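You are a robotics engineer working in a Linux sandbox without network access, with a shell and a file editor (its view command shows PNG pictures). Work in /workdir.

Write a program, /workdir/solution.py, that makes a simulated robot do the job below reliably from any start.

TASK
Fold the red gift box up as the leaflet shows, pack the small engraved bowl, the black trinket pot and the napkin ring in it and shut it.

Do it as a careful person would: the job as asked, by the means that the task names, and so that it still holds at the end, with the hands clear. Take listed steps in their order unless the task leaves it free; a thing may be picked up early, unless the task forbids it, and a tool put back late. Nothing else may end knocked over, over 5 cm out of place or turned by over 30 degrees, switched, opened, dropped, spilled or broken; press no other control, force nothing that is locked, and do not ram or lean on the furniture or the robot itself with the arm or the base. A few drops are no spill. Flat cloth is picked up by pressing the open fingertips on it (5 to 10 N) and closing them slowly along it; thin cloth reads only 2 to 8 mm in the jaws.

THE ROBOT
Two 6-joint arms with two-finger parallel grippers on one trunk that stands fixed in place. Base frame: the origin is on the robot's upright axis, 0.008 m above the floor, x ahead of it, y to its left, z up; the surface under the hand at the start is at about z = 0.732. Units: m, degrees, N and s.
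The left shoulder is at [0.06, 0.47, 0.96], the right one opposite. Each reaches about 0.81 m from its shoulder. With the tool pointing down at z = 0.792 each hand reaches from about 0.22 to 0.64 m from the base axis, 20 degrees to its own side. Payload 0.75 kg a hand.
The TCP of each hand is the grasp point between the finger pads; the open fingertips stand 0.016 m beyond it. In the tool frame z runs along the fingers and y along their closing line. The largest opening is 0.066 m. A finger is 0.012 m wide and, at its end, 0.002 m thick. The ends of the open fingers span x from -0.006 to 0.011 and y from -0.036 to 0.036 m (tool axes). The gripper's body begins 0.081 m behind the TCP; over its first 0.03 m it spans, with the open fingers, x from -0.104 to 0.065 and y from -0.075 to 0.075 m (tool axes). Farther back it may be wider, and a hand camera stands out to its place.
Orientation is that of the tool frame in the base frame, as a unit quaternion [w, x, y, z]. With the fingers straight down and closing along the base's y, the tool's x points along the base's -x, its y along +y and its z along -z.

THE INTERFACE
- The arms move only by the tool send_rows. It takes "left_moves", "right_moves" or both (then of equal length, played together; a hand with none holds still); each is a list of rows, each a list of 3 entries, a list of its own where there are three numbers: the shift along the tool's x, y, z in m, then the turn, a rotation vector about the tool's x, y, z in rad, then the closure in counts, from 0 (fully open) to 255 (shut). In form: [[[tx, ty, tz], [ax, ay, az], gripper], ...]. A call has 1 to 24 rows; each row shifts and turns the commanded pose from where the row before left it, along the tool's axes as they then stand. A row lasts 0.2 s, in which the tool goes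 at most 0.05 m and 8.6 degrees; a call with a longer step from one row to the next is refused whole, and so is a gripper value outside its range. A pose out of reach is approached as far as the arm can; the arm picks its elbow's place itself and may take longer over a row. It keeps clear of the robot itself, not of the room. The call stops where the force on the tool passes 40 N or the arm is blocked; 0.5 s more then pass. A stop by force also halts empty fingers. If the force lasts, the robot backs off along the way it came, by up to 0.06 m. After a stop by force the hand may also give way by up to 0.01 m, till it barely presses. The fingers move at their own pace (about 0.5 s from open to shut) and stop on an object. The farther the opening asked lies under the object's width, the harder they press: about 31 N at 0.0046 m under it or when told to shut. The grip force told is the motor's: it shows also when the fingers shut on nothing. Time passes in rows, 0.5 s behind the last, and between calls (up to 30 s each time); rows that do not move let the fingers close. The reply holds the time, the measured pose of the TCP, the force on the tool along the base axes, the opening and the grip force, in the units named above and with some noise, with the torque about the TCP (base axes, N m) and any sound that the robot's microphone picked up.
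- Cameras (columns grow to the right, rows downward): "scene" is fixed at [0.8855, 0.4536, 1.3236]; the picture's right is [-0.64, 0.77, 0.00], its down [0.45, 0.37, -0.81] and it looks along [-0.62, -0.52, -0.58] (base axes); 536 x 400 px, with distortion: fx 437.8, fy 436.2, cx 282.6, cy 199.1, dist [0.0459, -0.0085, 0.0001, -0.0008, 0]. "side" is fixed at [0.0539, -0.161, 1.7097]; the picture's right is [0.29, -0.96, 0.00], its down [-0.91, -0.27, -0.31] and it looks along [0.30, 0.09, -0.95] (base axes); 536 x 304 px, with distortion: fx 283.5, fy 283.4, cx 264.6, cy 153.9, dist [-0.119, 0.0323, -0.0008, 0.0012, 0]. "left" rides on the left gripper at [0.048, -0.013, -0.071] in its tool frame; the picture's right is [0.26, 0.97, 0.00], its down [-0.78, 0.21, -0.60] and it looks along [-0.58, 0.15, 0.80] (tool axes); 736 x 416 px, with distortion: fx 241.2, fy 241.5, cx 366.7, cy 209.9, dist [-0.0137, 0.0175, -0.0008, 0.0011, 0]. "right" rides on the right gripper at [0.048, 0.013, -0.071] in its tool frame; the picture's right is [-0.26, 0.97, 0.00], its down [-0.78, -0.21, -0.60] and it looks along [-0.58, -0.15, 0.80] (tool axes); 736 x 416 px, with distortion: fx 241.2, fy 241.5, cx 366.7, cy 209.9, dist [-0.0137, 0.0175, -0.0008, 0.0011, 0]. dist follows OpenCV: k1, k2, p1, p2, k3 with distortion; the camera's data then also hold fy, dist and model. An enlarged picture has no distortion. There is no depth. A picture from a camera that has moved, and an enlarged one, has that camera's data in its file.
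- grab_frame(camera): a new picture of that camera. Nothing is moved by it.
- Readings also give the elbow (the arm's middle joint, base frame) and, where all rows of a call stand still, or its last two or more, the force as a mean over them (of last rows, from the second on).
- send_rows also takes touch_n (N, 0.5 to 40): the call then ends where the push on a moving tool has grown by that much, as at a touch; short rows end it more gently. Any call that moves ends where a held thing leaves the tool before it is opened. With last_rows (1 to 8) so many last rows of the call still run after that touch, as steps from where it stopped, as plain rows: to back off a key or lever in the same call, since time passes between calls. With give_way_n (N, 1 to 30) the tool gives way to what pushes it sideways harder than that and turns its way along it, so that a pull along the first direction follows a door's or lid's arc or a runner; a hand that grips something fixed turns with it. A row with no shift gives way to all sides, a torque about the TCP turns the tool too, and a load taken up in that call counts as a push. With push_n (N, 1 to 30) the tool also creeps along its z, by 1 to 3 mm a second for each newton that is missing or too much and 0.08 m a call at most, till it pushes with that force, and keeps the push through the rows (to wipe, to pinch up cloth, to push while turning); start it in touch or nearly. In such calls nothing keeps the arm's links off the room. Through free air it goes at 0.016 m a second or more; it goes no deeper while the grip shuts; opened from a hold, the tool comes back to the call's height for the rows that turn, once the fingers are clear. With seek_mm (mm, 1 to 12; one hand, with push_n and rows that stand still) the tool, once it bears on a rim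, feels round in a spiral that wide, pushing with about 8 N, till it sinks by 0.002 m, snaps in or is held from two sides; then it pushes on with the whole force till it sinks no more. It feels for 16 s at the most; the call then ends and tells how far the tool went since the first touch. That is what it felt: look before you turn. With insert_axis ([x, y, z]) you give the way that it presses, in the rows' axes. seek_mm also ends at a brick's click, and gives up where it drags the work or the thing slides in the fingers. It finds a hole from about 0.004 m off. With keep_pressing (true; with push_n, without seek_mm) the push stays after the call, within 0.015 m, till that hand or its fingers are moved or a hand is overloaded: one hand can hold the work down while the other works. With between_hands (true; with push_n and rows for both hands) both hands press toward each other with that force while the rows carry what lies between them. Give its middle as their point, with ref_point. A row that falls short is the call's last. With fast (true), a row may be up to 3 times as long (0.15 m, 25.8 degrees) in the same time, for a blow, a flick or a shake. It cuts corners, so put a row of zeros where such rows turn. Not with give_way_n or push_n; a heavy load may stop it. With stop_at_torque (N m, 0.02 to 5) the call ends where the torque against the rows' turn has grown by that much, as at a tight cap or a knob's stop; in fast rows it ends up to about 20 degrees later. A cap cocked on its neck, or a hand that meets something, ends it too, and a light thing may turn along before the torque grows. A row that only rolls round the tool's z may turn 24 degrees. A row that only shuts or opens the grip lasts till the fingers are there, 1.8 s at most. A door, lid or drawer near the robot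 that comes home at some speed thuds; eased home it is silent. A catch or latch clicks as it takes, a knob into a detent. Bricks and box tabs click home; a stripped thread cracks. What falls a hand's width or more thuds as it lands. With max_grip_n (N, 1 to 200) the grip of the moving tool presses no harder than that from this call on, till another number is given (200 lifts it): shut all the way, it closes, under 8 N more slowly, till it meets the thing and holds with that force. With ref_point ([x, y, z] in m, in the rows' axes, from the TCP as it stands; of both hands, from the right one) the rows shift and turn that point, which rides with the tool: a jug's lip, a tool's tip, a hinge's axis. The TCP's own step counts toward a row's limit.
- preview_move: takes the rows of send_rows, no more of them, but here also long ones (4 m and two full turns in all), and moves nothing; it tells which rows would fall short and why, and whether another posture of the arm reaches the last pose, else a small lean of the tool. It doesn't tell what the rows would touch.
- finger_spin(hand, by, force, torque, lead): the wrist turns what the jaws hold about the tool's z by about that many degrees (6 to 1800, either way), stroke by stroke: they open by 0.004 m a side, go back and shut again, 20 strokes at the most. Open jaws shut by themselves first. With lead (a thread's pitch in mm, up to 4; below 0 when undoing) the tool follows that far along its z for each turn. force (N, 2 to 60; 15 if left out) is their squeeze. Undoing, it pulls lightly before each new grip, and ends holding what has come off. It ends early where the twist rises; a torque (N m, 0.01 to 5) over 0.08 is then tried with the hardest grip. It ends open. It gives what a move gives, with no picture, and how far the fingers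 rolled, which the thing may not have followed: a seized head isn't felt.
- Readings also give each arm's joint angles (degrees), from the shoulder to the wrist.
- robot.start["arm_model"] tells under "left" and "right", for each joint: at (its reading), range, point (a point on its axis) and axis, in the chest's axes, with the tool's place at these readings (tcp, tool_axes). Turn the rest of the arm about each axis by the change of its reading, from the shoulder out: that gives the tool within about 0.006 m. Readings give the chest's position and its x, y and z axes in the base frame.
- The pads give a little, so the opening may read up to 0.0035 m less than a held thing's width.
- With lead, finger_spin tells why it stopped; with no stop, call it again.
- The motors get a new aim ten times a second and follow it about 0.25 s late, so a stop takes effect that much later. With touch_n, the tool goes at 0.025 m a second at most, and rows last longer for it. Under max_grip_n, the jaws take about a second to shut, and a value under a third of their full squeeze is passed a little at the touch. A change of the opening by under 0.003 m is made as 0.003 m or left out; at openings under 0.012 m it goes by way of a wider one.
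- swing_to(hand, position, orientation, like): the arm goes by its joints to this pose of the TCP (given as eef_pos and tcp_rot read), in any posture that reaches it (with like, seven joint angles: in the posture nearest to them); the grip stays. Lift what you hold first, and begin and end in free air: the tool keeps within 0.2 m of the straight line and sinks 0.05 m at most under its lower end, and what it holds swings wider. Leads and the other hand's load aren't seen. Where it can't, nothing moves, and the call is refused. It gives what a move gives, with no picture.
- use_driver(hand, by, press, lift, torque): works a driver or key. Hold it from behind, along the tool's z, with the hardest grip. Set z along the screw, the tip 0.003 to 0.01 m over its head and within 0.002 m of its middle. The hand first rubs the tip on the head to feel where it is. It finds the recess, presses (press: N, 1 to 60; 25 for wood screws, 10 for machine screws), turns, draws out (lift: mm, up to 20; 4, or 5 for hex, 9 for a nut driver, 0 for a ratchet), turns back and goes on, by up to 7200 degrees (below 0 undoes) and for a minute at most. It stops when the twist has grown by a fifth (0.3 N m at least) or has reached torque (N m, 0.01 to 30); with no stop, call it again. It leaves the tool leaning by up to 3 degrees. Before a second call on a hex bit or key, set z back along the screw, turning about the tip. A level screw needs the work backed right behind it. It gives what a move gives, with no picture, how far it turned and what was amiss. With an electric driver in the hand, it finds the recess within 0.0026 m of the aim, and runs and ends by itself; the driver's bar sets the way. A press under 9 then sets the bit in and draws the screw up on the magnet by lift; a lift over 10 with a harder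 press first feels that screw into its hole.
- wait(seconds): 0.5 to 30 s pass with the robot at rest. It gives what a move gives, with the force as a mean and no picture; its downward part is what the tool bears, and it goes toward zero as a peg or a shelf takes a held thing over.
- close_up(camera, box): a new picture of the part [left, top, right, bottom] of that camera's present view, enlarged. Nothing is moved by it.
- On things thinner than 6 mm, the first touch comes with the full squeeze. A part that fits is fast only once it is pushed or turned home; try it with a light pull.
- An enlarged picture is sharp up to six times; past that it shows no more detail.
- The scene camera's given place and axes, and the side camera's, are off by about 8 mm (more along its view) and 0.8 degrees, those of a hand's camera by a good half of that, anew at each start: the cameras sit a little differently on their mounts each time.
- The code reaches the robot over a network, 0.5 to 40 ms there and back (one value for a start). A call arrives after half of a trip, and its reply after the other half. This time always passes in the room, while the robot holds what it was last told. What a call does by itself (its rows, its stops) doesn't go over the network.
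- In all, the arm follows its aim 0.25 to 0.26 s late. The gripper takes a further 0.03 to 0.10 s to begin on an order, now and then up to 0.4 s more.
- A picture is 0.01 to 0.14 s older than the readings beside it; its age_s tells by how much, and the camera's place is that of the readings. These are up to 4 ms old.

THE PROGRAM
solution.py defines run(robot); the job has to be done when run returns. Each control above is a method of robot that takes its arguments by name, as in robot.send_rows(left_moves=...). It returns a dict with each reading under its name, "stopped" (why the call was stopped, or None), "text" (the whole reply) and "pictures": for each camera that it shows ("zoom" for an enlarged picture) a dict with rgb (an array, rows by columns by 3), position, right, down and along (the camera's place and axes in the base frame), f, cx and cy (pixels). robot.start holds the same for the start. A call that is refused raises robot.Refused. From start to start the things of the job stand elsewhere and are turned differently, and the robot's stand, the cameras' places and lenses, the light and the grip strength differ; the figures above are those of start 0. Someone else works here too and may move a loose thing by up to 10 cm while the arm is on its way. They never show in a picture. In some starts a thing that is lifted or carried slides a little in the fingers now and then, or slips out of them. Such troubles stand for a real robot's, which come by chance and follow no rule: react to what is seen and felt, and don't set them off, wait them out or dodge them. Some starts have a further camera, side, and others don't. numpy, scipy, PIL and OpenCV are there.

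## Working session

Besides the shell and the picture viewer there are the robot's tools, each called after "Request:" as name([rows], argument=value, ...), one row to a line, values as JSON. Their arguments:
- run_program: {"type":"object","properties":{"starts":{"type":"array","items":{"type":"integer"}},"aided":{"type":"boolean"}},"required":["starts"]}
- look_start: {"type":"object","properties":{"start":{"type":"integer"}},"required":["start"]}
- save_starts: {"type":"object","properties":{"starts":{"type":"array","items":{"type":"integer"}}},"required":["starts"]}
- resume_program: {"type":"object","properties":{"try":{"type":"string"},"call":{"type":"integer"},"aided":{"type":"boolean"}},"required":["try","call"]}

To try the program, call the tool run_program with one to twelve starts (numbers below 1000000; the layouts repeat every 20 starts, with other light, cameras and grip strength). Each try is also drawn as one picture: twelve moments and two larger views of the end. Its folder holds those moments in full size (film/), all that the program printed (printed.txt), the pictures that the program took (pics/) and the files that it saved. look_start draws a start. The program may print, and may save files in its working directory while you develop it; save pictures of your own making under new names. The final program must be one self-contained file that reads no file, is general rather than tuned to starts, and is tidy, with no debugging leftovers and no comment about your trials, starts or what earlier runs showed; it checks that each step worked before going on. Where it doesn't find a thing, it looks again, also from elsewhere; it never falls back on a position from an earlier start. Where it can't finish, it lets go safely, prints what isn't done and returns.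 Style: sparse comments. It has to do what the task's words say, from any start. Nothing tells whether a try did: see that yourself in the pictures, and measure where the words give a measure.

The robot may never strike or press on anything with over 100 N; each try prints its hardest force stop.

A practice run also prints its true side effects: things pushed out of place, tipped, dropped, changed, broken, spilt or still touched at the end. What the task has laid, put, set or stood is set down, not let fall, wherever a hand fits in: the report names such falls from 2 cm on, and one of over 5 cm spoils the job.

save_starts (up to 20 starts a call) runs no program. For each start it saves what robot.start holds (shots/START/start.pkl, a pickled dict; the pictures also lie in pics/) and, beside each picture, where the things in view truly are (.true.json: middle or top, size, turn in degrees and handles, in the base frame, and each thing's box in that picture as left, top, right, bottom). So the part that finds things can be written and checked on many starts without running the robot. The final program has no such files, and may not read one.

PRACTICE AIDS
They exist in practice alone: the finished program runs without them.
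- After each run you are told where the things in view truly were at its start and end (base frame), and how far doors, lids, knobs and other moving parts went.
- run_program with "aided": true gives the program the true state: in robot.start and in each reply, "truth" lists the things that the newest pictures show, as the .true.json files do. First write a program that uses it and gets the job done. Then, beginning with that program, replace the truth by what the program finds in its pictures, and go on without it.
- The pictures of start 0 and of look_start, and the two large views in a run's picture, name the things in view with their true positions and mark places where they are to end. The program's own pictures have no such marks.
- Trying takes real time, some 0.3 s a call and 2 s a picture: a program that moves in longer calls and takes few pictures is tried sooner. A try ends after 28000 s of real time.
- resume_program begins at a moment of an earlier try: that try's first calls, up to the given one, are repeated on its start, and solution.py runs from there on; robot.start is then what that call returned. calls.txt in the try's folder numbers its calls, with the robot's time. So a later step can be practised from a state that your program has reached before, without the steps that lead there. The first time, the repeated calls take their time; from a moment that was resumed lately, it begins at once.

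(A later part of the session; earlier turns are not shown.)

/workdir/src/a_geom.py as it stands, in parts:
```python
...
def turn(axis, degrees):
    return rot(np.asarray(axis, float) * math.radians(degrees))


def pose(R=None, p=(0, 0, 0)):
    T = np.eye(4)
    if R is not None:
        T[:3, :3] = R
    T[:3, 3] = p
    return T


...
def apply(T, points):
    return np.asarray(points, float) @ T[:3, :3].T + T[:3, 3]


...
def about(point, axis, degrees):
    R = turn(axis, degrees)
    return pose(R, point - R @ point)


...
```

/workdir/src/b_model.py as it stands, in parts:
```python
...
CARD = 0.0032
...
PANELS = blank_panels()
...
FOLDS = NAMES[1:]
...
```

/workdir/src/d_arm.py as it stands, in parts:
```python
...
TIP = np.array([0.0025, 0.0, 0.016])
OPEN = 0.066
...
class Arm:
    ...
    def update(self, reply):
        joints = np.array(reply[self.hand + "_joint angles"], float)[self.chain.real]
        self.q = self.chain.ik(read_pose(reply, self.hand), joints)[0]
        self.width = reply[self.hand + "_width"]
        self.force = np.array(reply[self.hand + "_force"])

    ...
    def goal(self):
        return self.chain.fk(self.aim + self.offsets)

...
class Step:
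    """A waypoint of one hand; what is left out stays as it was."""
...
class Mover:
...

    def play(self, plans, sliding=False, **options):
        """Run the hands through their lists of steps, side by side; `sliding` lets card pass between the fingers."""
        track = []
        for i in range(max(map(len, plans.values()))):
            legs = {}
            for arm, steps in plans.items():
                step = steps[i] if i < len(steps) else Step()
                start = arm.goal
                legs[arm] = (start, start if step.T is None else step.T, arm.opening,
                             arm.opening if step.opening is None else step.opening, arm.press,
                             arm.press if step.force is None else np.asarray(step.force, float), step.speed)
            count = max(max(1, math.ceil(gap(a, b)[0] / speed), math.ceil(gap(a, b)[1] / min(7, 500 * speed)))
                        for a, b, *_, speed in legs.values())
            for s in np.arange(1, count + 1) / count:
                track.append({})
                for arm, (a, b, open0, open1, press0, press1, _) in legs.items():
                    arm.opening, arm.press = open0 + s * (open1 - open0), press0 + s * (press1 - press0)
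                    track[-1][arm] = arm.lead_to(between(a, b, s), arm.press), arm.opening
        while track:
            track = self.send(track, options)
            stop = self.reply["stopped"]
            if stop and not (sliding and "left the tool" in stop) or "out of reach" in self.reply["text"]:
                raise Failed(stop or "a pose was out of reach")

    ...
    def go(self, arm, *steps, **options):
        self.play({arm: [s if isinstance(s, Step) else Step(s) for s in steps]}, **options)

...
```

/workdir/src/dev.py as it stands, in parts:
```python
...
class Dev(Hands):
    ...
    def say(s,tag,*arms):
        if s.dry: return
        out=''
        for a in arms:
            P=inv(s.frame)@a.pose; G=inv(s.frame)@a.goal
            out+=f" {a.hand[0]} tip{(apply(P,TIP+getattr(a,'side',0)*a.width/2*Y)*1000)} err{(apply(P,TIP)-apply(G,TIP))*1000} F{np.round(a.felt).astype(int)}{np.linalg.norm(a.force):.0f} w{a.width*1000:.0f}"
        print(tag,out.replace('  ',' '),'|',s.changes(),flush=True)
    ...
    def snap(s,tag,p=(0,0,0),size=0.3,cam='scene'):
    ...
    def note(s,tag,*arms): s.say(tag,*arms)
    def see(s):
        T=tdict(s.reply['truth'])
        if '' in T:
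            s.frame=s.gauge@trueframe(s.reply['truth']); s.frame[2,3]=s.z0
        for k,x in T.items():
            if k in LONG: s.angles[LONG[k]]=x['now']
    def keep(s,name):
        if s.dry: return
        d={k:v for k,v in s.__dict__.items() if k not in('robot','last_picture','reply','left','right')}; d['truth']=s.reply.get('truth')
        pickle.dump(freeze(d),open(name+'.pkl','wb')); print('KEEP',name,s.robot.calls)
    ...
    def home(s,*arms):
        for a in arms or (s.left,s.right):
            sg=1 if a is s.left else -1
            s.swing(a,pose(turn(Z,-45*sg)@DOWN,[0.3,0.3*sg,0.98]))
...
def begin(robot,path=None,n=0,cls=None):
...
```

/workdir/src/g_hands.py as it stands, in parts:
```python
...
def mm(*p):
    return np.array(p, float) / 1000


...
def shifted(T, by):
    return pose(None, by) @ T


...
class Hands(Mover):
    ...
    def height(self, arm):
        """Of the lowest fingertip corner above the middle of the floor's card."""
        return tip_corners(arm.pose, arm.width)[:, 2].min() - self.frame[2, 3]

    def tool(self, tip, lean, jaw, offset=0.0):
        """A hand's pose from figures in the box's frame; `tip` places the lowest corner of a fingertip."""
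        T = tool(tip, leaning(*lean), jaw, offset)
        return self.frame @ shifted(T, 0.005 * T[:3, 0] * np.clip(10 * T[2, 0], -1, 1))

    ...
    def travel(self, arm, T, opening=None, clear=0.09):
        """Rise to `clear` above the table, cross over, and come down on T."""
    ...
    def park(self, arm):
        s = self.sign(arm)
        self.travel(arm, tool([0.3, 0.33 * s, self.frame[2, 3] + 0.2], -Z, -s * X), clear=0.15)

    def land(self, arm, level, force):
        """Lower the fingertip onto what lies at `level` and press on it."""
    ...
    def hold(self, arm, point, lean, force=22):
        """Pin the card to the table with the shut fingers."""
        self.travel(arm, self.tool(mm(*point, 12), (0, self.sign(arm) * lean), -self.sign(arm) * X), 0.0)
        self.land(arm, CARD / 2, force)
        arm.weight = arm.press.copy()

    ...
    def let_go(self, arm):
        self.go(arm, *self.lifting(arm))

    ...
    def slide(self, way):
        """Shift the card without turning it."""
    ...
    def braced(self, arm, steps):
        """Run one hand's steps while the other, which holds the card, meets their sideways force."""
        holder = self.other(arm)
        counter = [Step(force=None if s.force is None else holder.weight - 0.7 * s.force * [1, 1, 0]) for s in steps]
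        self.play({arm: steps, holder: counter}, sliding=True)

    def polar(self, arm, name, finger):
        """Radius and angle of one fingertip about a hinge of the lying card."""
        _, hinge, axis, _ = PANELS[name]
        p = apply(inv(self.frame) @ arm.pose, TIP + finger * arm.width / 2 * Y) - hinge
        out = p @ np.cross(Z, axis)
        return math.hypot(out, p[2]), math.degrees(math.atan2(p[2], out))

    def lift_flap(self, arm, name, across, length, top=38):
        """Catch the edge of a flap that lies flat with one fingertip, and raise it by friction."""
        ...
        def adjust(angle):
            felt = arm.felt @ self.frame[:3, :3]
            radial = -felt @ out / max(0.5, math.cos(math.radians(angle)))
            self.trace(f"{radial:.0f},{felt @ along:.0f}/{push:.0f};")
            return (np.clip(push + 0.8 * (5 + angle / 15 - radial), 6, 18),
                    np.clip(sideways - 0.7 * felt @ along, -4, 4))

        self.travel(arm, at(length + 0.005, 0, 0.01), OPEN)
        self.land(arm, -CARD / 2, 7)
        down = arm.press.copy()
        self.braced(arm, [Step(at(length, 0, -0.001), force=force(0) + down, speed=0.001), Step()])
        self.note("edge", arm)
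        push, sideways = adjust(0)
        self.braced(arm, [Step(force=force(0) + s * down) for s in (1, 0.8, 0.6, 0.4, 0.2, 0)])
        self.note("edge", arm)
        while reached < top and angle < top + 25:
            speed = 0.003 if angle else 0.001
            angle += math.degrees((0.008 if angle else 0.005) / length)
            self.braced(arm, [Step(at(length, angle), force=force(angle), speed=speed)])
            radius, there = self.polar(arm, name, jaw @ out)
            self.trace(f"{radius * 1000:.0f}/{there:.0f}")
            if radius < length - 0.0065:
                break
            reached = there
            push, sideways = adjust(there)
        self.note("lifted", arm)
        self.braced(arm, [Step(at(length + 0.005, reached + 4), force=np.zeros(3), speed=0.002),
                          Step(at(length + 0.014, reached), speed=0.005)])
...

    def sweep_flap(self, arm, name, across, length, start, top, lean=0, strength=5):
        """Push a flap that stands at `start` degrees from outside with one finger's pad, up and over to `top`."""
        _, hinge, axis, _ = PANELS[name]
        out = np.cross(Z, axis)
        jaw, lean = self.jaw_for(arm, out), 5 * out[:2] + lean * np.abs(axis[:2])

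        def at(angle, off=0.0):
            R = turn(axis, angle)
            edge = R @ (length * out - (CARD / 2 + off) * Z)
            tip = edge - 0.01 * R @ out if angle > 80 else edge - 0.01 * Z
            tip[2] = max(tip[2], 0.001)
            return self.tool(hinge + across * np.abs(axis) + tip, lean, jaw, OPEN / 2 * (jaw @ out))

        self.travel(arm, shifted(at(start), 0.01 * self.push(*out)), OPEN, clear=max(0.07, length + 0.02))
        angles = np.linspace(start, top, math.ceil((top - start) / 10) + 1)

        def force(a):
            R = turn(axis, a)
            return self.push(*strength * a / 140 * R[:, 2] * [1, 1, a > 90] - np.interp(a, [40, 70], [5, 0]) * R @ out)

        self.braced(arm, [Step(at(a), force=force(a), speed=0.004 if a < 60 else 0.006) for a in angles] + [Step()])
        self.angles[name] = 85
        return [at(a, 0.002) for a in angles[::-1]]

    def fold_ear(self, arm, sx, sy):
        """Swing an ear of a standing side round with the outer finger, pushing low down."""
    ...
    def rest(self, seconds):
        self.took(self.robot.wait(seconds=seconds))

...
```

```bash
cd /workdir
python3 - <<'E'
t=open('src/g_hands.py').read()
t=t.replace("""    def polar(self, arm, name, finger):
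        \"\"\"Radius and angle of one fingertip about a hinge of the lying card.\"\"\"
        _, hinge, axis, _ = PANELS[name]
""","""    def polar(self, arm, hinge, axis, finger):
        \"\"\"Radius and angle of one fingertip about a hinge of the lying card.\"\"\"
""")
t=t.replace("""        self.note("edge", arm)
        while reached""","""        hinge = hinge + out * np.clip(self.polar(arm, hinge, axis, jaw @ out)[0] - length, -0.006, 0.006)
        self.note("edge", arm)
        while reached""")
t=t.replace("self.polar(arm, name, jaw @ out)","self.polar(arm, hinge, axis, jaw @ out)")
t=t.replace("""        self.note("edge", arm)
        push, sideways = adjust(0)""","""        push, sideways = adjust(0)""")
t=t.replace("lean=0, strength=5):","lean=0, outward=5, strength=5):").replace("5 * out[:2] + lean * np.abs(axis[:2])","outward * out[:2] + lean * np.abs(axis[:2])")
open('src/g_hands.py','w').write(t)
E
cat > src/x.py <<'E'
from dev import *  # BUILD-DROP
def corner(B,L,r=165.1):
    b,l=math.radians(B),math.radians(B+L); return np.array([86.5+53.2*math.cos(b)+r*math.cos(l),53.2*math.sin(b)+r*math.sin(l)])
def run(robot):
    s=begin(robot,'059*/m',284); L,R=s.left,s.right; L.side=0; R.side=0
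    if s.dry: s.frame=pose(turn(Z,0),[.388,-.07,s.z0]); s.angles.update({k:88 for k in FOLDS if 'side' in k or 'ear' in k or k in('front','top','inner','near_wing')})
    s.phase='slide'
    s.slide(np.array([-.028,0,0])); s.see(); s.say('slid'); s.park(R); s.home()
    s.phase='ears'
    s.hold(R,(0,-35),12); s.see()
    for sx in(1,-1): s.fold_ear(L,sx,1)
    s.park(L); s.let_go(R); s.see()
    s.phase='wing'
    s.hold(R,(0,180),32); s.see(); s.say('hold',R); s.keep('n')
    for name,sd,ac,ln,top,lean,outw in(('far_wing',-1,.265,.046,158,10,5),('tuck',1,0.,.0444,167,0,22)):
        s.phase=name; L.side=sd
        if s.lift_flap(L,name,ac,ln)<20: print('nolift'); return
        s.see()
        back=s.sweep_flap(L,name,ac,ln,max(8,s.angles[name]-3),top,lean,outw); s.say('top',L)
        s.rest(7); s.braced(L,[Step(T,force=np.zeros(3),speed=0.01) for T in back[:-5]]); s.say('back')
    s.park(L); s.let_go(R); s.see(); s.hold(R,(0,20),30); s.see(); s.keep('o')
    s.phase='lid'
    def at(p,push=0,down=0,speed=.004): return Step(s.tool(mm(0,*p),(0,5),Y,OPEN/2),OPEN,s.push(0,-push,-down),speed)
    s.travel(L,at((312,9)).T,OPEN); s.land(L,-CARD/2,5)
    s.braced(L,[at((304,-2),4,5,.002),at((304,-1),4),Step()]); s.say('hook',L)
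    for B,l in((3,4),(8,10),(14,18),(22,26)): s.braced(L,[at(corner(B,l)-[0,1],3)]); s.say(f'up{B},{l}',L)
    s.rest(5); s.go(L,at(corner(22,26)+[45,0],speed=.01)); s.say('off')
    s.keep('p'); s.snap("w", (0, 0.12, 0.04), 0.55)
E
./b [11] | grep -v 'fing=.$' | grep -v ': rbody=..$'
```

```text
11 ears fold_ear  : rbody=23 hands=1
11 far_wing sweep_flap  : hands=18
11 far_wing run  : hands=20
11 tuck sweep_flap  : hands=15
11 tuck run  : hands=16
11 tuck hold  : rbody=3
11 lid run  : rbody=3
11 rows 604
```

```bash
cd /workdir && python3 - <<'E'
t=open('src/x.py').read()
t=t.replace("s.hold(R,(0,-35),12); s.see()","s.travel(R,s.tool(mm(0,-83,35),(0,-5),Y),.03); s.go(R,Step(opening=0.),Step(),Step(),Step()); s.go(R,Step(force=-15*Z)); R.weight=R.press.copy(); s.see()")
t=t.replace("167,0,22)","167,0,28)").replace("s.hold(R,(0,20),30)","s.hold(R,(0,-15),18)")
open('src/x.py','w').write(t)
E
./b [11] | grep -v 'fing=.$' 
```

```text
11 ears fold_ear  : hands=19
11 far_wing sweep_flap  : hands=18
11 far_wing run  : hands=18
11 tuck sweep_flap  : hands=21
11 tuck run  : hands=21
11 tuck hold  : rbody=25
11 lid run  : rbody=25
11 rows 598
```

```bash
cd /workdir && sed -i 's/s.park(L); s.let_go(R); s.see()$/s.park(L); s.go(R,Step(force=np.zeros(3)),Step(opening=.03),Step(),Step(),Step()); s.see()/' src/x.py && sed -i 's/def play(self, plans, sliding=False/def play(self, plans, sliding=True/' src/d_arm.py && grep -n "opening=.03),Step" src/x.py | cut -c1-60 && ./b [11] | tail -1
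```

```text
12:    s.park(L); s.go(R,Step(force=np.zeros(3)),Step(openin
11 rows 600
```

Request:
resume_program(try="059_start11", call=284, aided=true)

```text
start 11: the program ran to its end; ended at 893 s after 68 calls; force stops 0; side effects: bx box is still touched; picture: runs/060_start11/film.png
truly, at the start (base frame, m): red gift box middle [0.422, 0.003, 0.742], turned -14.0 degrees; small engraved bowl middle [0.322, -0.313, 0.752], turned -149.0 degrees; red gift box inside top [0.422, 0.005, 0.744], turned -14.0 degrees; black trinket pot middle [0.232, -0.185, 0.752], turned -84.0 degrees; napkin ring middle [0.5, -0.292, 0.753], turned -84.0 degrees; red gift box left side middle [0.303, 0.034, 0.742], turned to 0.0 degrees (shut 90.0, open 0.0); red gift box left front ear middle [0.275, -0.075, 0.742], turned to -0.0 degrees (shut 90.0, open 0.0); red gift box inner wall middle [0.379, -0.164, 0.742], turned to -0.0 degrees (shut 90.0, open 0.0); red gift box left back ear middle [0.331, 0.143, 0.742], turned to 0.0 degrees (shut 90.0, open 0.0); red gift box front wall middle [0.394, -0.106, 0.742], turned to -0.0 degrees (shut 90.0, open 0.0); red gift box wall top middle [0.387, -0.135, 0.742], turned to -0.0 degrees (shut 90.0, open 0.0); red gift box back wall middle [0.45, 0.113, 0.742], turned to -0.0 degrees (shut 90.0, open 0.0); red gift box left lid wing middle [0.368, 0.249, 0.742], turned to 0.0 degrees (shut 90.0, open 0.0); red gift box right front ear middle [0.513, -0.136, 0.742], turned to -0.0 degrees (shut 90.0, open 0.0); red gift box right side middle [0.541, -0.027, 0.742], turned to 0.0 degrees (shut 90.0, open 0.0); red gift box lid middle [0.477, 0.218, 0.742], turned to 0.0 degrees (shut 90.0, open 0.0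)
truly, at the end (base frame, m): red gift box middle [0.354, -0.073, 0.742], turned 0.0 degrees; small engraved bowl middle [0.322, -0.313, 0.752], turned -149.0 degrees; red gift box inside top [0.354, -0.071, 0.744], turned 0.0 degrees; black trinket pot middle [0.232, -0.185, 0.752], turned -84.0 degrees; napkin ring middle [0.5, -0.292, 0.753], turned -84.0 degrees; red gift box inner wall middle [0.354, -0.153, 0.769], turned to 88.3 degrees (shut 90.0, open 0.0); red gift box front wall middle [0.354, -0.16, 0.769], turned to 89.5 degrees (shut 90.0, open 0.0); red gift box wall top middle [0.354, -0.156, 0.795], turned to 90.9 degrees (shut 90.0, open 0.0); red gift box left front ear middle [0.287, -0.156, 0.769], turned to 89.6 degrees (shut 90.0, open 0.0); red gift box left side middle [0.258, -0.073, 0.769], turned to 89.4 degrees (shut 90.0, open 0.0); red gift box right side middle [0.451, -0.073, 0.769], turned to 89.4 degrees (shut 90.0, open 0.0); red gift box left back ear middle [0.287, 0.01, 0.769], turned to 91.8 degrees (shut 90.0, open 0.0); red gift box right back ear middle [0.422, 0.007, 0.769], turned to 96.0 degrees (shut 90.0, open 0.0); red gift box lid flap middle [0.355, 0.222, 0.787], turned to 100.4 degrees (shut 90.0, open 0.0); red gift box back wall middle [0.355, 0.04, 0.744], turned to 3.6 degrees (shut 90.0, open 0.0); red gift box lid middle [0.355, 0.148, 0.756], turned to 3.5 degrees (shut 90.0, open 0.0)
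truly, parts that move: red gift box left side turns from 90 (shut) to 0 (open) degrees: 0 at the start, 0 to 89.4 on the way, 89.4 at the end; red gift box left front ear turns from 90 (shut) to 0 (open) degrees: -0 at the start, -0 to 89.6 on the way, 89.6 at the end; red gift box inner wall turns from 90 (shut) to 0 (open) degrees: -0 at the start, -0 to 88.7 on the way, 88.3 at the end; red gift box left back ear turns from 90 (shut) to 0 (open) degrees: 0 at the start, 0 to 155.1 on the way, 91.8 at the end; red gift box front wall turns from 90 (shut) to 0 (open) degrees: -0 at the start, -0 to 89.5 on the way, 89.5 at the end; red gift box wall top turns from 90 (shut) to 0 (open) degrees: -0 at the start, -0 to 92 on the way, 90.9 at the end; red gift box back wall turns from 90 (shut) to 0 (open) degrees: -0 at the start, -4.3 to 3.7 on the way, 3.6 at the end; red gift box left lid wing turns from 90 (shut) to 0 (open) degrees: 0 at the start, 0 to 163.8 on the way, 97.1 at the end
rub  r tip[-37.6 -49.4  2.5] err[-9.6 -4.8 0.9] F[ -4  1 -12]15 w0 | F=90 I=88 T=91 box[355,-72,742]y-2t0 fBE=81 fS=89 nBE=79 nFE=90 nS=89 nW=97
slid  | box[354,-72,742]y-2t0
ear  l tip[28.3 48.5 11.6] err[0.3 0.4 0.6] F[ 0 0 -2]11 w66 | B=-4 I=89 T=92 box[353,-69,746]y-2t3 fBE=162 fW=1 nBE=78
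ear  l tip[-27.  49.6 11.8] err[1. 1.5 0.9] F[-1 1 3]9 w66 | L=-1 box[353,-69,747]y-2t3 fBE=96 nBE=155
hold  r tip[ -2.4 184.7  4.8] err[-2.3 -0.6 0.5] F[ 0  2 -17]23 w0 | B=-0 I=88 L=0 T=91 box[353,-70,742]y-2t0 nBE=92
KEEP n 307
6,-1/9; edge  l tip[132.2 266.8 -0.1] err[-5.7 1.5 2.5] F[-5 0 1]18 w66 | fW=2
45/9 6,-0/8; 43/17 7,1/8; 43/25 6,-0/7; 43/39 6,0/8; lifted  l tip[119.5 270.2 26.8] err[-3.8 4.9 1.2] F[-5 0 -2]18 w66 | box[356,-69,742]y0t0 fW=39
top  l tip[ 54. 262.8 12.5] err[-5.2 2.9 -3. ] F[-2 0 -7]7 w66 | fW=165
back  | fW=98
8,-0/9; edge  l tip[ -0.4 345.  -0.5] err[ 0.2 -2.5 1.8] F[ 0 -4 0]10 w66 | box[356,-70,742]y0t0
44/1 2,-2/7; 44/9 4,-2/9; 44/17 5,-2/11; 44/26 6,-0/11; 44/37 5,-0/12; 45/46 7,-1/14; lifted  l tip[ -0.1 331.3 32.4] err[ 0.5 7.3 -4.5] F[-1 -5 13]16 w66 | K=46
top  l tip[ -2.9 270.2  8.7] err[-2.8 0.4 -0.7] F[-2 2 -7]7 w66 | K=168
back  | K=101 box[355,-70,742]y0t0
KEEP o 342
hook  l tip[ -1.4 302.1  0.5] err[-1.2 -1.8 1.6] F[-1 -1 12]4 w66 | box[354,-73,742]y0t0
up3,4  l tip[ -1.3 300.5 22.9] err[-1. -2.9 1.4] F[-1 2 16]5 w66 | L=3
up8,10  l tip[ -1.3 293.  58.7] err[-1.2 -3.1 1.8] F[-1 2 12]6 w66 | L=8
up14,18  l tip[ -0.9 274.9 100.8] err[-0.7 -3.2 1.6] F[-1 -1 8]5 w66 | L=14 box[355,-73,742]y0t0
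up22,26  l tip[ -2.2 241.6 144.2] err[-2. -4.6 3.1] F[-2 2 9]6 w66 | B=4 K=100 L=4
off  | box[354,-73,742]y0t0
KEEP p 351
```

```bash
cd /workdir
cat > src/x.py <<'E'
from dev import *  # BUILD-DROP
def onlid(B,L,r=165.1,off=0):
    b,l=math.radians(B),math.radians(B+L); return np.array([86.5+53.2*math.cos(b)+r*math.cos(l)+off*math.sin(l),53.2*math.sin(b)+r*math.sin(l)-off*math.cos(l)])
def run(robot):
    s=begin(robot,'060*/o',342); L,R=s.left,s.right; L.side=1; R.side=0
    if s.dry: s.frame=pose(turn(Z,0),[.355,-.07,s.z0]); s.angles.update({k:92 for k in FOLDS if k not in('back','lid')}); s.hold(R,(0,-15),18)
    s.phase='lift'
    s.lift_flap(L,'lid',0,.165,top=35); s.see(); s.say('off')
    s.phase='raise'
    def at(p,w=OPEN,lean=5,speed=.008): return Step(s.tool(mm(0,*p),(0,lean),Y,w/2),w,None,speed)
    s.travel(L,at((318,8)).T,OPEN,clear=.11)
    for grp in([(3,12,25),(15,15,25),(30,17,25)],[(45,18,25),(60,20,25)],[(75,20,0),(90,22,0)]):
        s.go(L,*[at(onlid(B,l)-[0,d] if d else onlid(B,l,138,1.6)) for B,l,d in grp]); s.say(f'up{grp[-1]}',L)
    s.rest(6); s.say('dwell')
    s.go(L,*[at(onlid(B,l,168)-[0,20]) for B,l in((70,15),(55,10),(35,5))]); s.say('off'); s.keep('q')
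    s.phase='close'
    s.go(L,*[at(onlid(B,l)-[0,d] if d else onlid(B,l,138,1.6)) for B,l,d in((45,10,25),(60,18,25),(75,20,0),(90,22,0))]); s.say('again',L)
    s.let_go(R); s.go(R,Step(s.tool(mm(0,-50,66),(0,-18),X)),Step(s.tool(mm(0,-105,66),(0,-25),X)),Step(s.tool(mm(0,-91,35),(0,-25),X),speed=.008)); s.say('fence',R)
    for l,w,lean in((35,.04,12),(48,.01,20),(60,0,25),(70,0,28),(77,0,30),(84,0,30),(90,0,30)):
        s.go(L,at(onlid(90,l,135,1.6),w,lean,.005),Step()); s.say(f'cl{l}',L)
    s.keep('r')
    for f in(4,9,15):
        s.go(L,Step(force=-f*Z),Step(),Step()); s.say(f'press{f}',L)
    s.snap("w", (0, 0.0, 0.04), 0.4)
    s.let_go(L); s.go(L,shifted(L.goal,[0,.1,.1])); s.say('off')
    s.snap("w", (0, 0.0, 0.04), 0.4)
E
./b [11] | grep -v 'fing=.$' 
```

```text
11 n'](m)
         ~~~~~~~~^^^
  File "solution.py", line 1018, in run
    s.go(L,*[at(onlid(B,l)-[0,d] if d else onlid(B,l,138,1.6)) for B,l,d in grp]); s.say(f'up{grp[-1]}',L)
    ~~~~^^^^^^^^^^^^^^^^^^^^^^^^^^^^^^^^^^^^^^^^^^^^^^^^^^^^^^^^^^^^^^^^^^^^^^^^^
  File "solution.py", line 399, in go
    self.play({arm: [s if isinstance(s, Step) else Step(s) for s in steps]}, **options)
    ~~~~~~~~~^^^^^^^^^^^^^^^^^^^^^^^^^^^^^^^^^^^^^^^^^^^^^^^^^^^^^^^^^^^^^^^^^^^^^^^^^^
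  File "solution.py", line 371, in play
    track[-1][arm] = arm.lead_to(between(a, b, s), arm.press), arm.opening
                     ~~~~~~~~~~~^^^^^^^^^^^^^^^^^^^^^^^^^^^^^
  File "/workdir/tools/dry.py", line 52, in hook
    r=orig(a,T,f); cnt[0]+=1
  File "solution.py", line 309, in lead_to
    raise Failed(f"the {self.hand} arm can't reach {np.round(T[:3, 3], 3)}")
sol.Failed: the left arm can't reach [ 0.4 -0.   0.9]

11  hold  : rbody=23
11 lift lift_flap  : rbody=23
11 raise run  : lbody=18 lreach=1 rbody=23
11 rows 167
```

```bash
cd /workdir && python3 - <<'E'
t=open('src/x.py').read()
t=t.replace("def at(p,w=OPEN,lean=5,speed=.008): return Step(s.tool(mm(0,*p),(0,lean),Y,w/2),w,None,speed)","def at(p,w=0,lean=None,speed=.008): return Step(s.tool(mm(0,*p),(-8,lean or np.interp(p[1],[20,120],[32,42])),Y),w,None,speed)")
t=t.replace("at((318,8)).T,OPEN","at((318,8)).T,0.").replace("((35,.04,12),(48,.01,20),(60,0,25),(70,0,28),(77,0,30),(84,0,30),(90,0,30))","((35,0,45),(48,0,45),(60,0,42),(70,0,40),(77,0,38),(84,0,36),(90,0,34))").replace("onlid(90,l,135,1.6)","onlid(90,l,130,1.6)").replace("138,1.6","135,1.6")
open('src/x.py','w').write(t)
E
./b [11] | grep -v 'fing=.$' 
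```

```text
11  hold  : rbody=23
11 lift lift_flap  : rbody=23
11 raise run  : rbody=23
11 close run  : rbody=23 hands=14
11 rows 331
```

Request:
resume_program(try="060_start11", call=342, aided=true)

```text
start 11: the program ran to its end; ended at 956 s after 43 calls; force stops 0; side effects: bx box roll is still touched; picture: runs/061_start11/film.png
truly, at the start (base frame, m): red gift box middle [0.422, 0.003, 0.742], turned -14.0 degrees; small engraved bowl middle [0.322, -0.313, 0.752], turned -149.0 degrees; red gift box inside top [0.422, 0.005, 0.744], turned -14.0 degrees; black trinket pot middle [0.232, -0.185, 0.752], turned -84.0 degrees; napkin ring middle [0.5, -0.292, 0.753], turned -84.0 degrees; red gift box left side middle [0.303, 0.034, 0.742], turned to 0.0 degrees (shut 90.0, open 0.0); red gift box left front ear middle [0.275, -0.075, 0.742], turned to -0.0 degrees (shut 90.0, open 0.0); red gift box inner wall middle [0.379, -0.164, 0.742], turned to -0.0 degrees (shut 90.0, open 0.0); red gift box left back ear middle [0.331, 0.143, 0.742], turned to 0.0 degrees (shut 90.0, open 0.0); red gift box front wall middle [0.394, -0.106, 0.742], turned to -0.0 degrees (shut 90.0, open 0.0); red gift box wall top middle [0.387, -0.135, 0.742], turned to -0.0 degrees (shut 90.0, open 0.0); red gift box back wall middle [0.45, 0.113, 0.742], turned to -0.0 degrees (shut 90.0, open 0.0); red gift box left lid wing middle [0.368, 0.249, 0.742], turned to 0.0 degrees (shut 90.0, open 0.0); red gift box right front ear middle [0.513, -0.136, 0.742], turned to -0.0 degrees (shut 90.0, open 0.0); red gift box right side middle [0.541, -0.027, 0.742], turned to 0.0 degrees (shut 90.0, open 0.0); red gift box lid middle [0.477, 0.218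, 0.742], turned to 0.0 degrees (shut 90.0, open 0.0)
truly, at the end (base frame, m): red gift box middle [0.361, -0.065, 0.742], turned -1.0 degrees; small engraved bowl middle [0.322, -0.313, 0.752], turned -149.0 degrees; red gift box inside top [0.361, -0.064, 0.744], turned -1.0 degrees; black trinket pot middle [0.232, -0.185, 0.752], turned -84.0 degrees; napkin ring middle [0.5, -0.292, 0.753], turned -84.0 degrees; red gift box wall top middle [0.359, -0.148, 0.795], turned to 90.8 degrees (shut 90.0, open 0.0); red gift box front wall middle [0.359, -0.152, 0.769], turned to 90.5 degrees (shut 90.0, open 0.0); red gift box inner wall middle [0.359, -0.145, 0.769], turned to 88.4 degrees (shut 90.0, open 0.0); red gift box left back ear middle [0.294, 0.018, 0.769], turned to 91.8 degrees (shut 90.0, open 0.0); red gift box left side middle [0.264, -0.064, 0.769], turned to 89.4 degrees (shut 90.0, open 0.0); red gift box right side middle [0.457, -0.067, 0.769], turned to 89.4 degrees (shut 90.0, open 0.0); red gift box right back ear middle [0.429, 0.014, 0.769], turned to 95.9 degrees (shut 90.0, open 0.0); red gift box back wall middle [0.362, 0.048, 0.742], turned to -0.0 degrees (shut 90.0, open 0.0); red gift box lid middle [0.364, 0.153, 0.762], turned to 14.0 degrees (shut 90.0, open 0.0); red gift box left lid wing middle [0.274, 0.153, 0.783], turned to 97.1 degrees (shut 90.0, open 0.0); red gift box right lid wing middle [0.453, 0.15, 0.783], turned to 98.4 degrees (shut 90.0, open 0.0)
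truly, parts that move: red gift box left side turns from 90 (shut) to 0 (open) degrees: 0 at the start, 0 to 89.4 on the way, 89.4 at the end; red gift box left front ear turns from 90 (shut) to 0 (open) degrees: -0 at the start, -0 to -0 on the way, -0 at the end; red gift box inner wall turns from 90 (shut) to 0 (open) degrees: -0 at the start, -0 to 88.7 on the way, 88.4 at the end; red gift box left back ear turns from 90 (shut) to 0 (open) degrees: 0 at the start, 0 to 155.1 on the way, 91.8 at the end; red gift box front wall turns from 90 (shut) to 0 (open) degrees: -0 at the start, -0 to 90.5 on the way, 90.5 at the end; red gift box wall top turns from 90 (shut) to 0 (open) degrees: -0 at the start, -0 to 92 on the way, 90.8 at the end; red gift box back wall turns from 90 (shut) to 0 (open) degrees: -0 at the start, -4.3 to 5 on the way, -0 at the end; red gift box left lid wing turns from 90 (shut) to 0 (open) degrees: 0 at the start, 0 to 97.2 on the way, 97.1 at the end
7,-0/9; edge  l tip[ -1.2 301.8 -0.7] err[-0.4 -2.8 1.7] F[ 0 -4 2]14 w66 | F=90 I=88 K=101 T=91 box[354,-73,742]y0t0 fBE=96 fS=89 fW=98 nBE=92 nS=89 nW=97
165/1 3,-3/8; 165/3 5,-1/10; 165/6 5,0/9; 164/9 4,-1/9; 164/12 7,1/11; 164/15 4,-2/9; 164/18 4,-1/11; 163/21 7,0/12; 163/24 5,-2/12; 163/27 8,-1/14; 163/30 5,-2/13; 163/33 7,-2/15; 163/37 7,-1/15; lifted  l tip[ 5.1 267.2 97.3] err[ 5.6 -4.5 4.5] F[-1 -6 4]17 w66 | K=103 L=37 box[356,-74,742]y-1t0
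off  | K=101 L=8
up(30, 17, 25)  l tip[ 6.9 247.7 126.3] err[1.9 2.5 3.3] F[-1 -3 -2]3 w0 | B=5 L=43
up(60, 20, 25)  l tip[ 5.1 143.6 185.5] err[0.2 1.8 1.1] F[ 0 -3 -2]6 w0 | B=-0 K=100 L=13
up(90, 22, 0)  l tip[ 3.8 38.8 180.3] err[-1.2 1.4 0.6] F[ 1 -2 -3]7 w0 | 
dwell  | 
off  | 
KEEP q 367
again  l tip[ 3.7 37.8 179.4] err[-1.2 0.4 -0.2] F[-2 4 4]7 w0 | 
fence  r tip[ 4.9 -83.1 52.8] err[ 4.9 3.4 15.7] F[ 3  7 -16]28 w0 | L=14 box[360,-66,742]y-1t0
cl35  l tip[ 4.7 13.3 161.6] err[-0.2 0.  0.3] F[ 0 -2 2]7 w0 | 
cl48  l tip[ 4.8 -9. 142.6] err[-0.1 0.  0.5] F[-1 1 1]7 w0 | 
cl60  l tip[ 4.2 -24.6 120.5] err[-0.8 0.7 0.2] F[-1 2 2]8 w0 | 
cl70  l tip[ 5.6 -34.9 100.4] err[0.6 0.2 0.5] F[-1 1 -4]8 w0 | 
cl77  l tip[ 5.5 -39.3 85.5] err[0.5 0.5 0.8] F[ 1 -3 -4]9 w0 | 
cl84  l tip[ 4.9 -42.6 69.7] err[-0.1 0.1 0.7] F[ 1 -3 -3]3 w0 | 
cl90  l tip[ 5.7 -42.7 56.6] err[0.7 0.8 1.1] F[ 1 -3 -6]10 w0 | 
KEEP r 378
press4  l tip[ 3. -40.1 48. ] err[-1.9 3.4 -7.5] F[ 1 -3 -5]5 w0 | box[361,-66,742]y-1t0
press9  l tip[ 0.6 -35.7 36.7] err[ -4.3  7.8 -18.8] F[ 0 -2 -5]3 w0 | 
press15  l tip[ -5.4 -27.7 20.5] err[-10.3 15.8 -35. ] F[ 1 -5 -8]3 w0 | 
off  | box[361,-65,742]y-1t0 fFE=90
```

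```bash
cd /workdir
python3 - <<'E'
t=open('src/x.py').read()
a=t.index("    s.lift_flap(L,'lid'"); b=t.index("    s.phase='raise'")
t=t[:a]+"""    s.see(); w=s.angles['near_wing']-90
    T=s.tool(mm(-92+25*math.tan(math.radians(w)),205,25),(0,0),-X); tip=apply(T,TIP)
    T=about(tip,s.frame[:3,1],w)@about(tip,s.frame[:3,0],-30)@T
    s.travel(L,T,.026); s.go(L,Step(opening=0.)); s.rest(.5); s.say('pinch',L)
    h=apply(s.frame,PANELS['back'][1])
    for grp in([5,10],[15,20],[25,30,35],[40,45,52]):
        s.go(L,*[Step(about(h,s.frame[:3,0],B)@T,speed=.006) for B in grp]); s.say(f'B{grp[-1]}',L)
        if s.dry: s.angles['back']=grp[-1]
    s.rest(6); s.go(L,*[Step(about(h,s.frame[:3,0],B)@T,speed=.008) for B in (40,28)]); s.go(L,Step(opening=.026)); s.go(L,L.goal@pose(None,-.05*Z)); s.say('off'); s.see()
    if s.dry: s.angles['back']=22
    s.keep('p')
"""+t[b:]
t=t.replace("s.travel(L,at((318,8)).T,0.,clear=.11)","B0=s.angles['back']; s.travel(L,at(onlid(B0,0)+[15,-35]).T,0.,clear=.17)")
t=t.replace("[(3,12,25),(15,15,25),(30,17,25)],[(45,18,25),(60,20,25)]","[(30,10,35)],[(45,12,35)],[(60,14,35)]").replace("[(75,20,0),(90,22,0)]):","[(75,16,0),(90,18,0)]):")
t=t.replace("s.let_go(R); s.go(R","s.let_go(R); s.see(); s.go(R").replace("mm(0,-105,66)","mm(0,-110,66)").replace("Step(s.tool(mm(0,-91,35)","Step(s.tool(mm(0,-104,40),(0,-25),X)),Step(s.tool(mm(0,-99,35)")
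open('src/x.py','w').write(t)
E
./b [11] | grep -v 'fing=.$' 
```

```text
11  hold  : rbody=23
11 lift run  : lplate=28 lbody=1 rbody=23
11 raise run  : rbody=23
11 close run  : rbody=23 hands=21
11 rows 323
```

Request:
resume_program(try="060_start11", call=342, aided=true)

```text
start 11: the program crashed; ended at 944 s after 28 calls; force stops 0; side effects: bx box front is still touched; bx box lid is still touched; picture: runs/062_start11/film.png
truly, at the start (base frame, m): red gift box middle [0.422, 0.003, 0.742], turned -14.0 degrees; small engraved bowl middle [0.322, -0.313, 0.752], turned -149.0 degrees; red gift box inside top [0.422, 0.005, 0.744], turned -14.0 degrees; black trinket pot middle [0.232, -0.185, 0.752], turned -84.0 degrees; napkin ring middle [0.5, -0.292, 0.753], turned -84.0 degrees; red gift box left side middle [0.303, 0.034, 0.742], turned to 0.0 degrees (shut 90.0, open 0.0); red gift box left front ear middle [0.275, -0.075, 0.742], turned to -0.0 degrees (shut 90.0, open 0.0); red gift box inner wall middle [0.379, -0.164, 0.742], turned to -0.0 degrees (shut 90.0, open 0.0); red gift box left back ear middle [0.331, 0.143, 0.742], turned to 0.0 degrees (shut 90.0, open 0.0); red gift box front wall middle [0.394, -0.106, 0.742], turned to -0.0 degrees (shut 90.0, open 0.0); red gift box wall top middle [0.387, -0.135, 0.742], turned to -0.0 degrees (shut 90.0, open 0.0); red gift box back wall middle [0.45, 0.113, 0.742], turned to -0.0 degrees (shut 90.0, open 0.0); red gift box left lid wing middle [0.368, 0.249, 0.742], turned to 0.0 degrees (shut 90.0, open 0.0); red gift box right front ear middle [0.513, -0.136, 0.742], turned to -0.0 degrees (shut 90.0, open 0.0); red gift box right side middle [0.541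, -0.027, 0.742], turned to 0.0 degrees (shut 90.0, open 0.0); red gift box lid middle [0.477, 0.218, 0.742], turned to 0.0 degrees (shut 90.0, open 0.0)
truly, at the end (base frame, m): red gift box middle [0.357, -0.169, 0.764], turned -3.0 degrees; small engraved bowl middle [0.322, -0.313, 0.752], turned -149.0 degrees; red gift box inside top [0.357, -0.168, 0.766], turned -3.0 degrees; black trinket pot middle [0.232, -0.185, 0.752], turned -85.0 degrees; napkin ring middle [0.5, -0.292, 0.753], turned -84.0 degrees; red gift box wall top middle [0.352, -0.264, 0.794], turned to 90.9 degrees (shut 90.0, open 0.0); red gift box lid middle [0.356, -0.179, 0.859], turned to 59.4 degrees (shut 90.0, open 0.0); red gift box front wall middle [0.352, -0.26, 0.768], turned to 89.5 degrees (shut 90.0, open 0.0); red gift box inner wall middle [0.352, -0.253, 0.77], turned to 88.3 degrees (shut 90.0, open 0.0); red gift box lid flap middle [0.352, -0.259, 0.858], turned to 100.9 degrees (shut 90.0, open 0.0); red gift box right lid wing middle [0.445, -0.192, 0.84], turned to 98.4 degrees (shut 90.0, open 0.0); red gift box left lid wing middle [0.266, -0.183, 0.84], turned to 96.8 degrees (shut 90.0, open 0.0); red gift box back wall middle [0.361, -0.093, 0.812], turned to 90.5 degrees (shut 90.0, open 0.0); red gift box right side middle [0.453, -0.181, 0.79], turned to 89.3 degrees (shut 90.0, open 0.0); red gift box right back ear middle [0.428, -0.102, 0.811], turned to 95.6 degrees (shut 90.0, open 0.0); red gift box left side middle [0.26, -0.171, 0.79], turned to 89.3 degrees (shut 90.0, open 0.0)
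truly, parts that move: red gift box left side turns from 90 (shut) to 0 (open) degrees: 0 at the start, 0 to 89.4 on the way, 89.3 at the end; red gift box left front ear turns from 90 (shut) to 0 (open) degrees: -0 at the start, -0 to -0 on the way, -0 at the end; red gift box inner wall turns from 90 (shut) to 0 (open) degrees: -0 at the start, -0 to 88.3 on the way, 88.3 at the end; red gift box left back ear turns from 90 (shut) to 0 (open) degrees: 0 at the start, 0 to 91.8 on the way, 91.8 at the end; red gift box front wall turns from 90 (shut) to 0 (open) degrees: -0 at the start, -0 to 89.5 on the way, 89.5 at the end; red gift box wall top turns from 90 (shut) to 0 (open) degrees: -0 at the start, -0 to 90.9 on the way, 90.9 at the end; red gift box back wall turns from 90 (shut) to 0 (open) degrees: -0 at the start, -0 to 90.6 on the way, 90.5 at the end; red gift box left lid wing turns from 90 (shut) to 0 (open) degrees: 0 at the start, 0 to 97.2 on the way, 96.8 at the end
pinch  l tip[-90.9 205.5 24.5] err[-1.  0.5 -0.6] F[-1 2 -4]3 w2 | F=90 I=88 K=101 T=91 box[354,-73,742]y0t0 fBE=96 fS=89 nBE=92 nS=89 nW=97
B10  l tip[-90.7 199.  44.7] err[-0.9 0.2 -0.6] F[-1 2 1]7 w2 | B=10
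B20  l tip[-90.8 189.4 63.6] err[-1.  0.1 -0.5] F[-1 3 9]3 w2 | B=19
B35  l tip[-90.9 170.2 86.8] err[-1.1 1. -1.7] F[0 1 9]6 w2 | B=32 L=3
B52  l tip[-90.6 141.7 107. ] err[-0.8 2.1 -1.9] F[ 0 -2 14]9 w2 | B=48 L=4
off  | B=16 L=-1
KEEP p 353
up(30, 10, 35)  l tip[ 10.3 268.7 103.1] err[5.3 9.6 4.6] F[ 0 -13 -12]12 w0 | B=26 L=6 box[355,-74,742]y-1t0 fW=98
up(45, 12, 35)  l tip[ 4.6 215.2 142.6] err[-0.3 1.2 0.8] F[-1 -1 1]3 w0 | L=8
up(60, 14, 35)  l tip[ 5.2 160.7 170.2] err[ 0.3 2.1 -0.2] F[ 1 -5 -2]6 w0 | B=60 L=10
up(90, 18, 0)  l tip[ 4.  49.2 183.1] err[-0.9 2.9 0.3] F[ 1 -3 -5]8 w0 | B=90 L=15
dwell  | 
off  | B=41 L=3
KEEP q 362
again  l tip[ 5.2 39.6 179.9] err[0.3 2.2 0.3] F[ 0 -3 -3]8 w0 | B=91 L=19
fence  r tip[ -2. -95.4 36.6] err[-2. -1. -0.5] F[1 2 2]6 w0 | B=67 L=8 box[354,-176,742]y-2t0
cl35  l tip[ 7.  14.1 165. ] err[2. 0.9 3.6] F[ 1 -5 -5]13 w0 | B=91 L=27 box[356,-169,764]y-3t14
cl48  l tip[ 6.8 -8.1 146.2] err[1.9 0.9 4.2] F[ 2 -7 -6]14 w0 | L=45 box[356,-169,767]y-3t17
cl60  l tip[ 7.4 -24.7 124.8] err[2.5 0.6 4.6] F[ 2 -9 -7]6 w0 | B=90 L=59 box[357,-169,764]y-3t15
Traceback (most recent call last):
  File "solution.py", line 1035, in run
    s.go(L,at(onlid(90,l,130,1.6),w,lean,.005),Step()); s.say(f'cl{l}',L)
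    ~~~~^^^^^^^^^^^^^^^^^^^^^^^^^^^^^^^^^^^^^^^^^^^^^^
  File "solution.py", line 399, in go
    self.play({arm: [s if isinstance(s, Step) else Step(s) for s in steps]}, **options)
    ~~~~~~~~~^^^^^^^^^^^^^^^^^^^^^^^^^^^^^^^^^^^^^^^^^^^^^^^^^^^^^^^^^^^^^^^^^^^^^^^^^^
  File "solution.py", line 371, in play
    track[-1][arm] = arm.lead_to(between(a, b, s), arm.press), arm.opening
                     ~~~~~~~~~~~^^^^^^^^^^^^^^^^^^^^^^^^^^^^^
  File "solution.py", line 309, in lead_to
    raise Failed(f"the {self.hand} arm can't reach {np.round(T[:3, 3], 3)}")
<run_path>.Failed: the left arm can't reach [ 0.4 -0.2  0.9]
```

```bash
cd /workdir
cp src/x.py src/x_lid.py
python3 - <<'E'
t=open('src/x.py').read()
a=t.index("    s=begin(")
t=t[:a]+"""    s=begin(robot,'062*/q',362); L,R=s.left,s.right; L.side=0; R.side=0
    def at(p,lean=None,speed=.008): return Step(s.tool(mm(0,*p),(-8,lean or np.interp(p[1],[20,120],[32,42])),Y),0,None,speed)
    if s.dry: s.frame=pose(turn(Z,0),[.355,-.07,s.z0]); s.angles.update({k:92 for k in FOLDS if k not in('back','lid')}); s.hold(R,(0,-15),18); s.travel(L,at((270,100)).T,0.)
    s.phase='close'
    s.let_go(R); s.see(); s.travel(R,s.tool(mm(0,-86,66),(0,-35),X),0.,clear=.07); s.land(R,.0548,14); s.say('hold',R); s.see()
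    s.go(L,*[at(onlid(B,l)-[0,d] if d else onlid(B,l,135,1.6)) for B,l,d in((45,8,35),(60,10,35),(75,14,0),(88,17,0))]); s.say('again',L)
    for l,lean in((32,45),(48,45),(62,42),(70,40),(77,38),(84,36),(90,34)):
        s.go(L,at(onlid(88,l+2,133,1.6),lean,.005),Step()); s.say(f'cl{l}',L)
        if l==62: s.let_go(R); s.go(R,s.tool(mm(0,-115,66),(0,-35),X)); s.say('free')
    s.keep('r')
    for f in(4,9,15):
        s.go(L,Step(force=-f*Z),Step(),Step()); s.say(f'press{f}',L)
        if s.clicks or s.height(L)<.045: break
    s.snap("w", (0, 0.0, 0.04), 0.4)
    s.let_go(L); s.go(L,shifted(L.goal,[0,.0,.03])); s.say('off'); s.rest(10); s.say('off')
    s.snap("w", (0, 0.0, 0.04), 0.4)
"""
open('src/x.py','w').write(t)
E
./b [11] | grep -v 'fing=.$' 
```

```text
11  hold  : rbody=23
11 close run  : rbody=23
11 rows 172
```

Request:
resume_program(try="062_start11", call=362, aided=true)

```text
start 11: the program ran to its end; ended at 965 s after 20 calls; force stops 0; side effects: bx box lid is still touched; picture: runs/063_start11/film.png
truly, at the start (base frame, m): red gift box middle [0.422, 0.003, 0.742], turned -14.0 degrees; small engraved bowl middle [0.322, -0.313, 0.752], turned -149.0 degrees; red gift box inside top [0.422, 0.005, 0.744], turned -14.0 degrees; black trinket pot middle [0.232, -0.185, 0.752], turned -84.0 degrees; napkin ring middle [0.5, -0.292, 0.753], turned -84.0 degrees; red gift box left side middle [0.303, 0.034, 0.742], turned to 0.0 degrees (shut 90.0, open 0.0); red gift box left front ear middle [0.275, -0.075, 0.742], turned to -0.0 degrees (shut 90.0, open 0.0); red gift box inner wall middle [0.379, -0.164, 0.742], turned to -0.0 degrees (shut 90.0, open 0.0); red gift box left back ear middle [0.331,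 0.143, 0.742], turned to 0.0 degrees (shut 90.0, open 0.0); red gift box front wall middle [0.394, -0.106, 0.742], turned to -0.0 degrees (shut 90.0, open 0.0); red gift box wall top middle [0.387, -0.135, 0.742], turned to -0.0 degrees (shut 90.0, open 0.0); red gift box back wall middle [0.45, 0.113, 0.742], turned to -0.0 degrees (shut 90.0, open 0.0); red gift box left lid wing middle [0.368, 0.249, 0.742], turned to 0.0 degrees (shut 90.0, open 0.0); red gift box right front ear middle [0.513, -0.136, 0.742], turned to -0.0 degrees (shut 90.0, open 0.0); red gift box right side middle [0.541, -0.027, 0.742], turned to 0.0 degrees (shut 90.0, open 0.0); red gift box lid middle [0.477, 0.218, 0.742], turned to 0.0 degrees (shut 90.0, open 0.0)
truly, at the end (base frame, m): red gift box middle [0.355, -0.079, 0.742], turned -1.0 degrees; small engraved bowl middle [0.322, -0.313, 0.752], turned -149.0 degrees; black trinket pot middle [0.232, -0.185, 0.752], turned -84.0 degrees; napkin ring middle [0.5, -0.292, 0.753], turned -84.0 degrees; red gift box wall top middle [0.353, -0.163, 0.795], turned to 90.9 degrees (shut 90.0, open 0.0); red gift box lid flap middle [0.354, -0.144, 0.833], turned to 100.5 degrees (shut 90.0, open 0.0); red gift box lid middle [0.355, -0.064, 0.825], turned to 72.8 degrees (shut 90.0, open 0.0); red gift box front wall middle [0.353, -0.166, 0.769], turned to 89.5 degrees (shut 90.0, open 0.0); red gift box inner wall middle [0.353, -0.159, 0.769], turned to 88.3 degrees (shut 90.0, open 0.0); red gift box right lid wing middle [0.444, -0.077, 0.807], turned to 98.3 degrees (shut 90.0, open 0.0); red gift box left lid wing middle [0.265, -0.074, 0.807], turned to 96.8 degrees (shut 90.0, open 0.0); red gift box right side middle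 [0.451, -0.081, 0.769], turned to 89.5 degrees (shut 90.0, open 0.0); red gift box left side middle [0.258, -0.077, 0.769], turned to 89.4 degrees (shut 90.0, open 0.0); red gift box back wall middle [0.356, 0.01, 0.769], turned to 85.7 degrees (shut 90.0, open 0.0); red gift box right back ear middle [0.423, 0.002, 0.769], turned to 91.7 degrees (shut 90.0, open 0.0); red gift box left back ear middle [0.289, 0.005, 0.769], turned to 91.5 degrees (shut 90.0, open 0.0)
truly, parts that move: red gift box left side turns from 90 (shut) to 0 (open) degrees: 0 at the start, 0 to 89.4 on the way, 89.4 at the end; red gift box left front ear turns from 90 (shut) to 0 (open) degrees: -0 at the start, -0 to -0 on the way, -0 at the end; red gift box inner wall turns from 90 (shut) to 0 (open) degrees: -0 at the start, -0 to 88.3 on the way, 88.3 at the end; red gift box left back ear turns from 90 (shut) to 0 (open) degrees: 0 at the start, 0 to 91.8 on the way, 91.5 at the end; red gift box front wall turns from 90 (shut) to 0 (open) degrees: -0 at the start, -0 to 89.6 on the way, 89.5 at the end; red gift box wall top turns from 90 (shut) to 0 (open) degrees: -0 at the start, -0 to 90.9 on the way, 90.9 at the end; red gift box back wall turns from 90 (shut) to 0 (open) degrees: -0 at the start, -0 to 90.6 on the way, 85.7 at the end; red gift box left lid wing turns from 90 (shut) to 0 (open) degrees: 0 at the start, 0 to 97.2 on the way, 96.8 at the end
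hold  r tip[ -1.2 -83.6 57.5] err[-1.2 -1.7 -0.1] F[ 0 -2 -10]24 w0 | F=89 I=88 K=101 L=3 T=91 box[355,-76,743]y-1t0 fBE=96 fS=89 fW=98 nBE=92 nS=89 nW=97
again  l tip[ 5.2 56.6 185.4] err[0.2 1.6 0.7] F[-1 0 0]7 w0 | B=90 F=90 L=12
cl32  l tip[ 6.2 19.7 168.4] err[1.2 0.5 0.9] F[ 1 -5 -4]8 w0 | B=91 L=29 box[355,-76,743]y-1t1
cl48  l tip[ 6.6 -8.1 146.4] err[1.7 1.3 2.3] F[ 0 -3 1]8 w0 | B=90 L=45
cl62  l tip[ 6. -28. 120.3] err[1. 0.4 2.5] F[-1 0 -4]9 w0 | L=59
free  | box[355,-78,742]y-1t0
cl70  l tip[ 5.5 -36.2 104.5] err[ 0.6 -0.1 3.6] F[ 0 -2 -4]8 w0 | L=67
cl77  l tip[ 5.2 -41.3 88.3] err[ 0.3 -0.5 3. ] F[-1 1 0]8 w0 | L=75
cl84  l tip[ 5.1 -44.4 72.9] err[ 0.2 -0.7 3.6] F[ 0 -1 -3]9 w0 | L=82
cl90  l tip[ 5.2 -45.3 58.9] err[ 0.3 -0.7 3.4] F[ 0 -1 -5]10 w0 | L=88
KEEP r 376
press4  l tip[ 3.5 -43.5 53.1] err[-1.4 1.1 -2.4] F[ 1 -4 -8]3 w0 | L=91
off  | B=86 K=100 L=73 box[355,-79,742]y-1t0 fBE=92 fS=90
off  |
```

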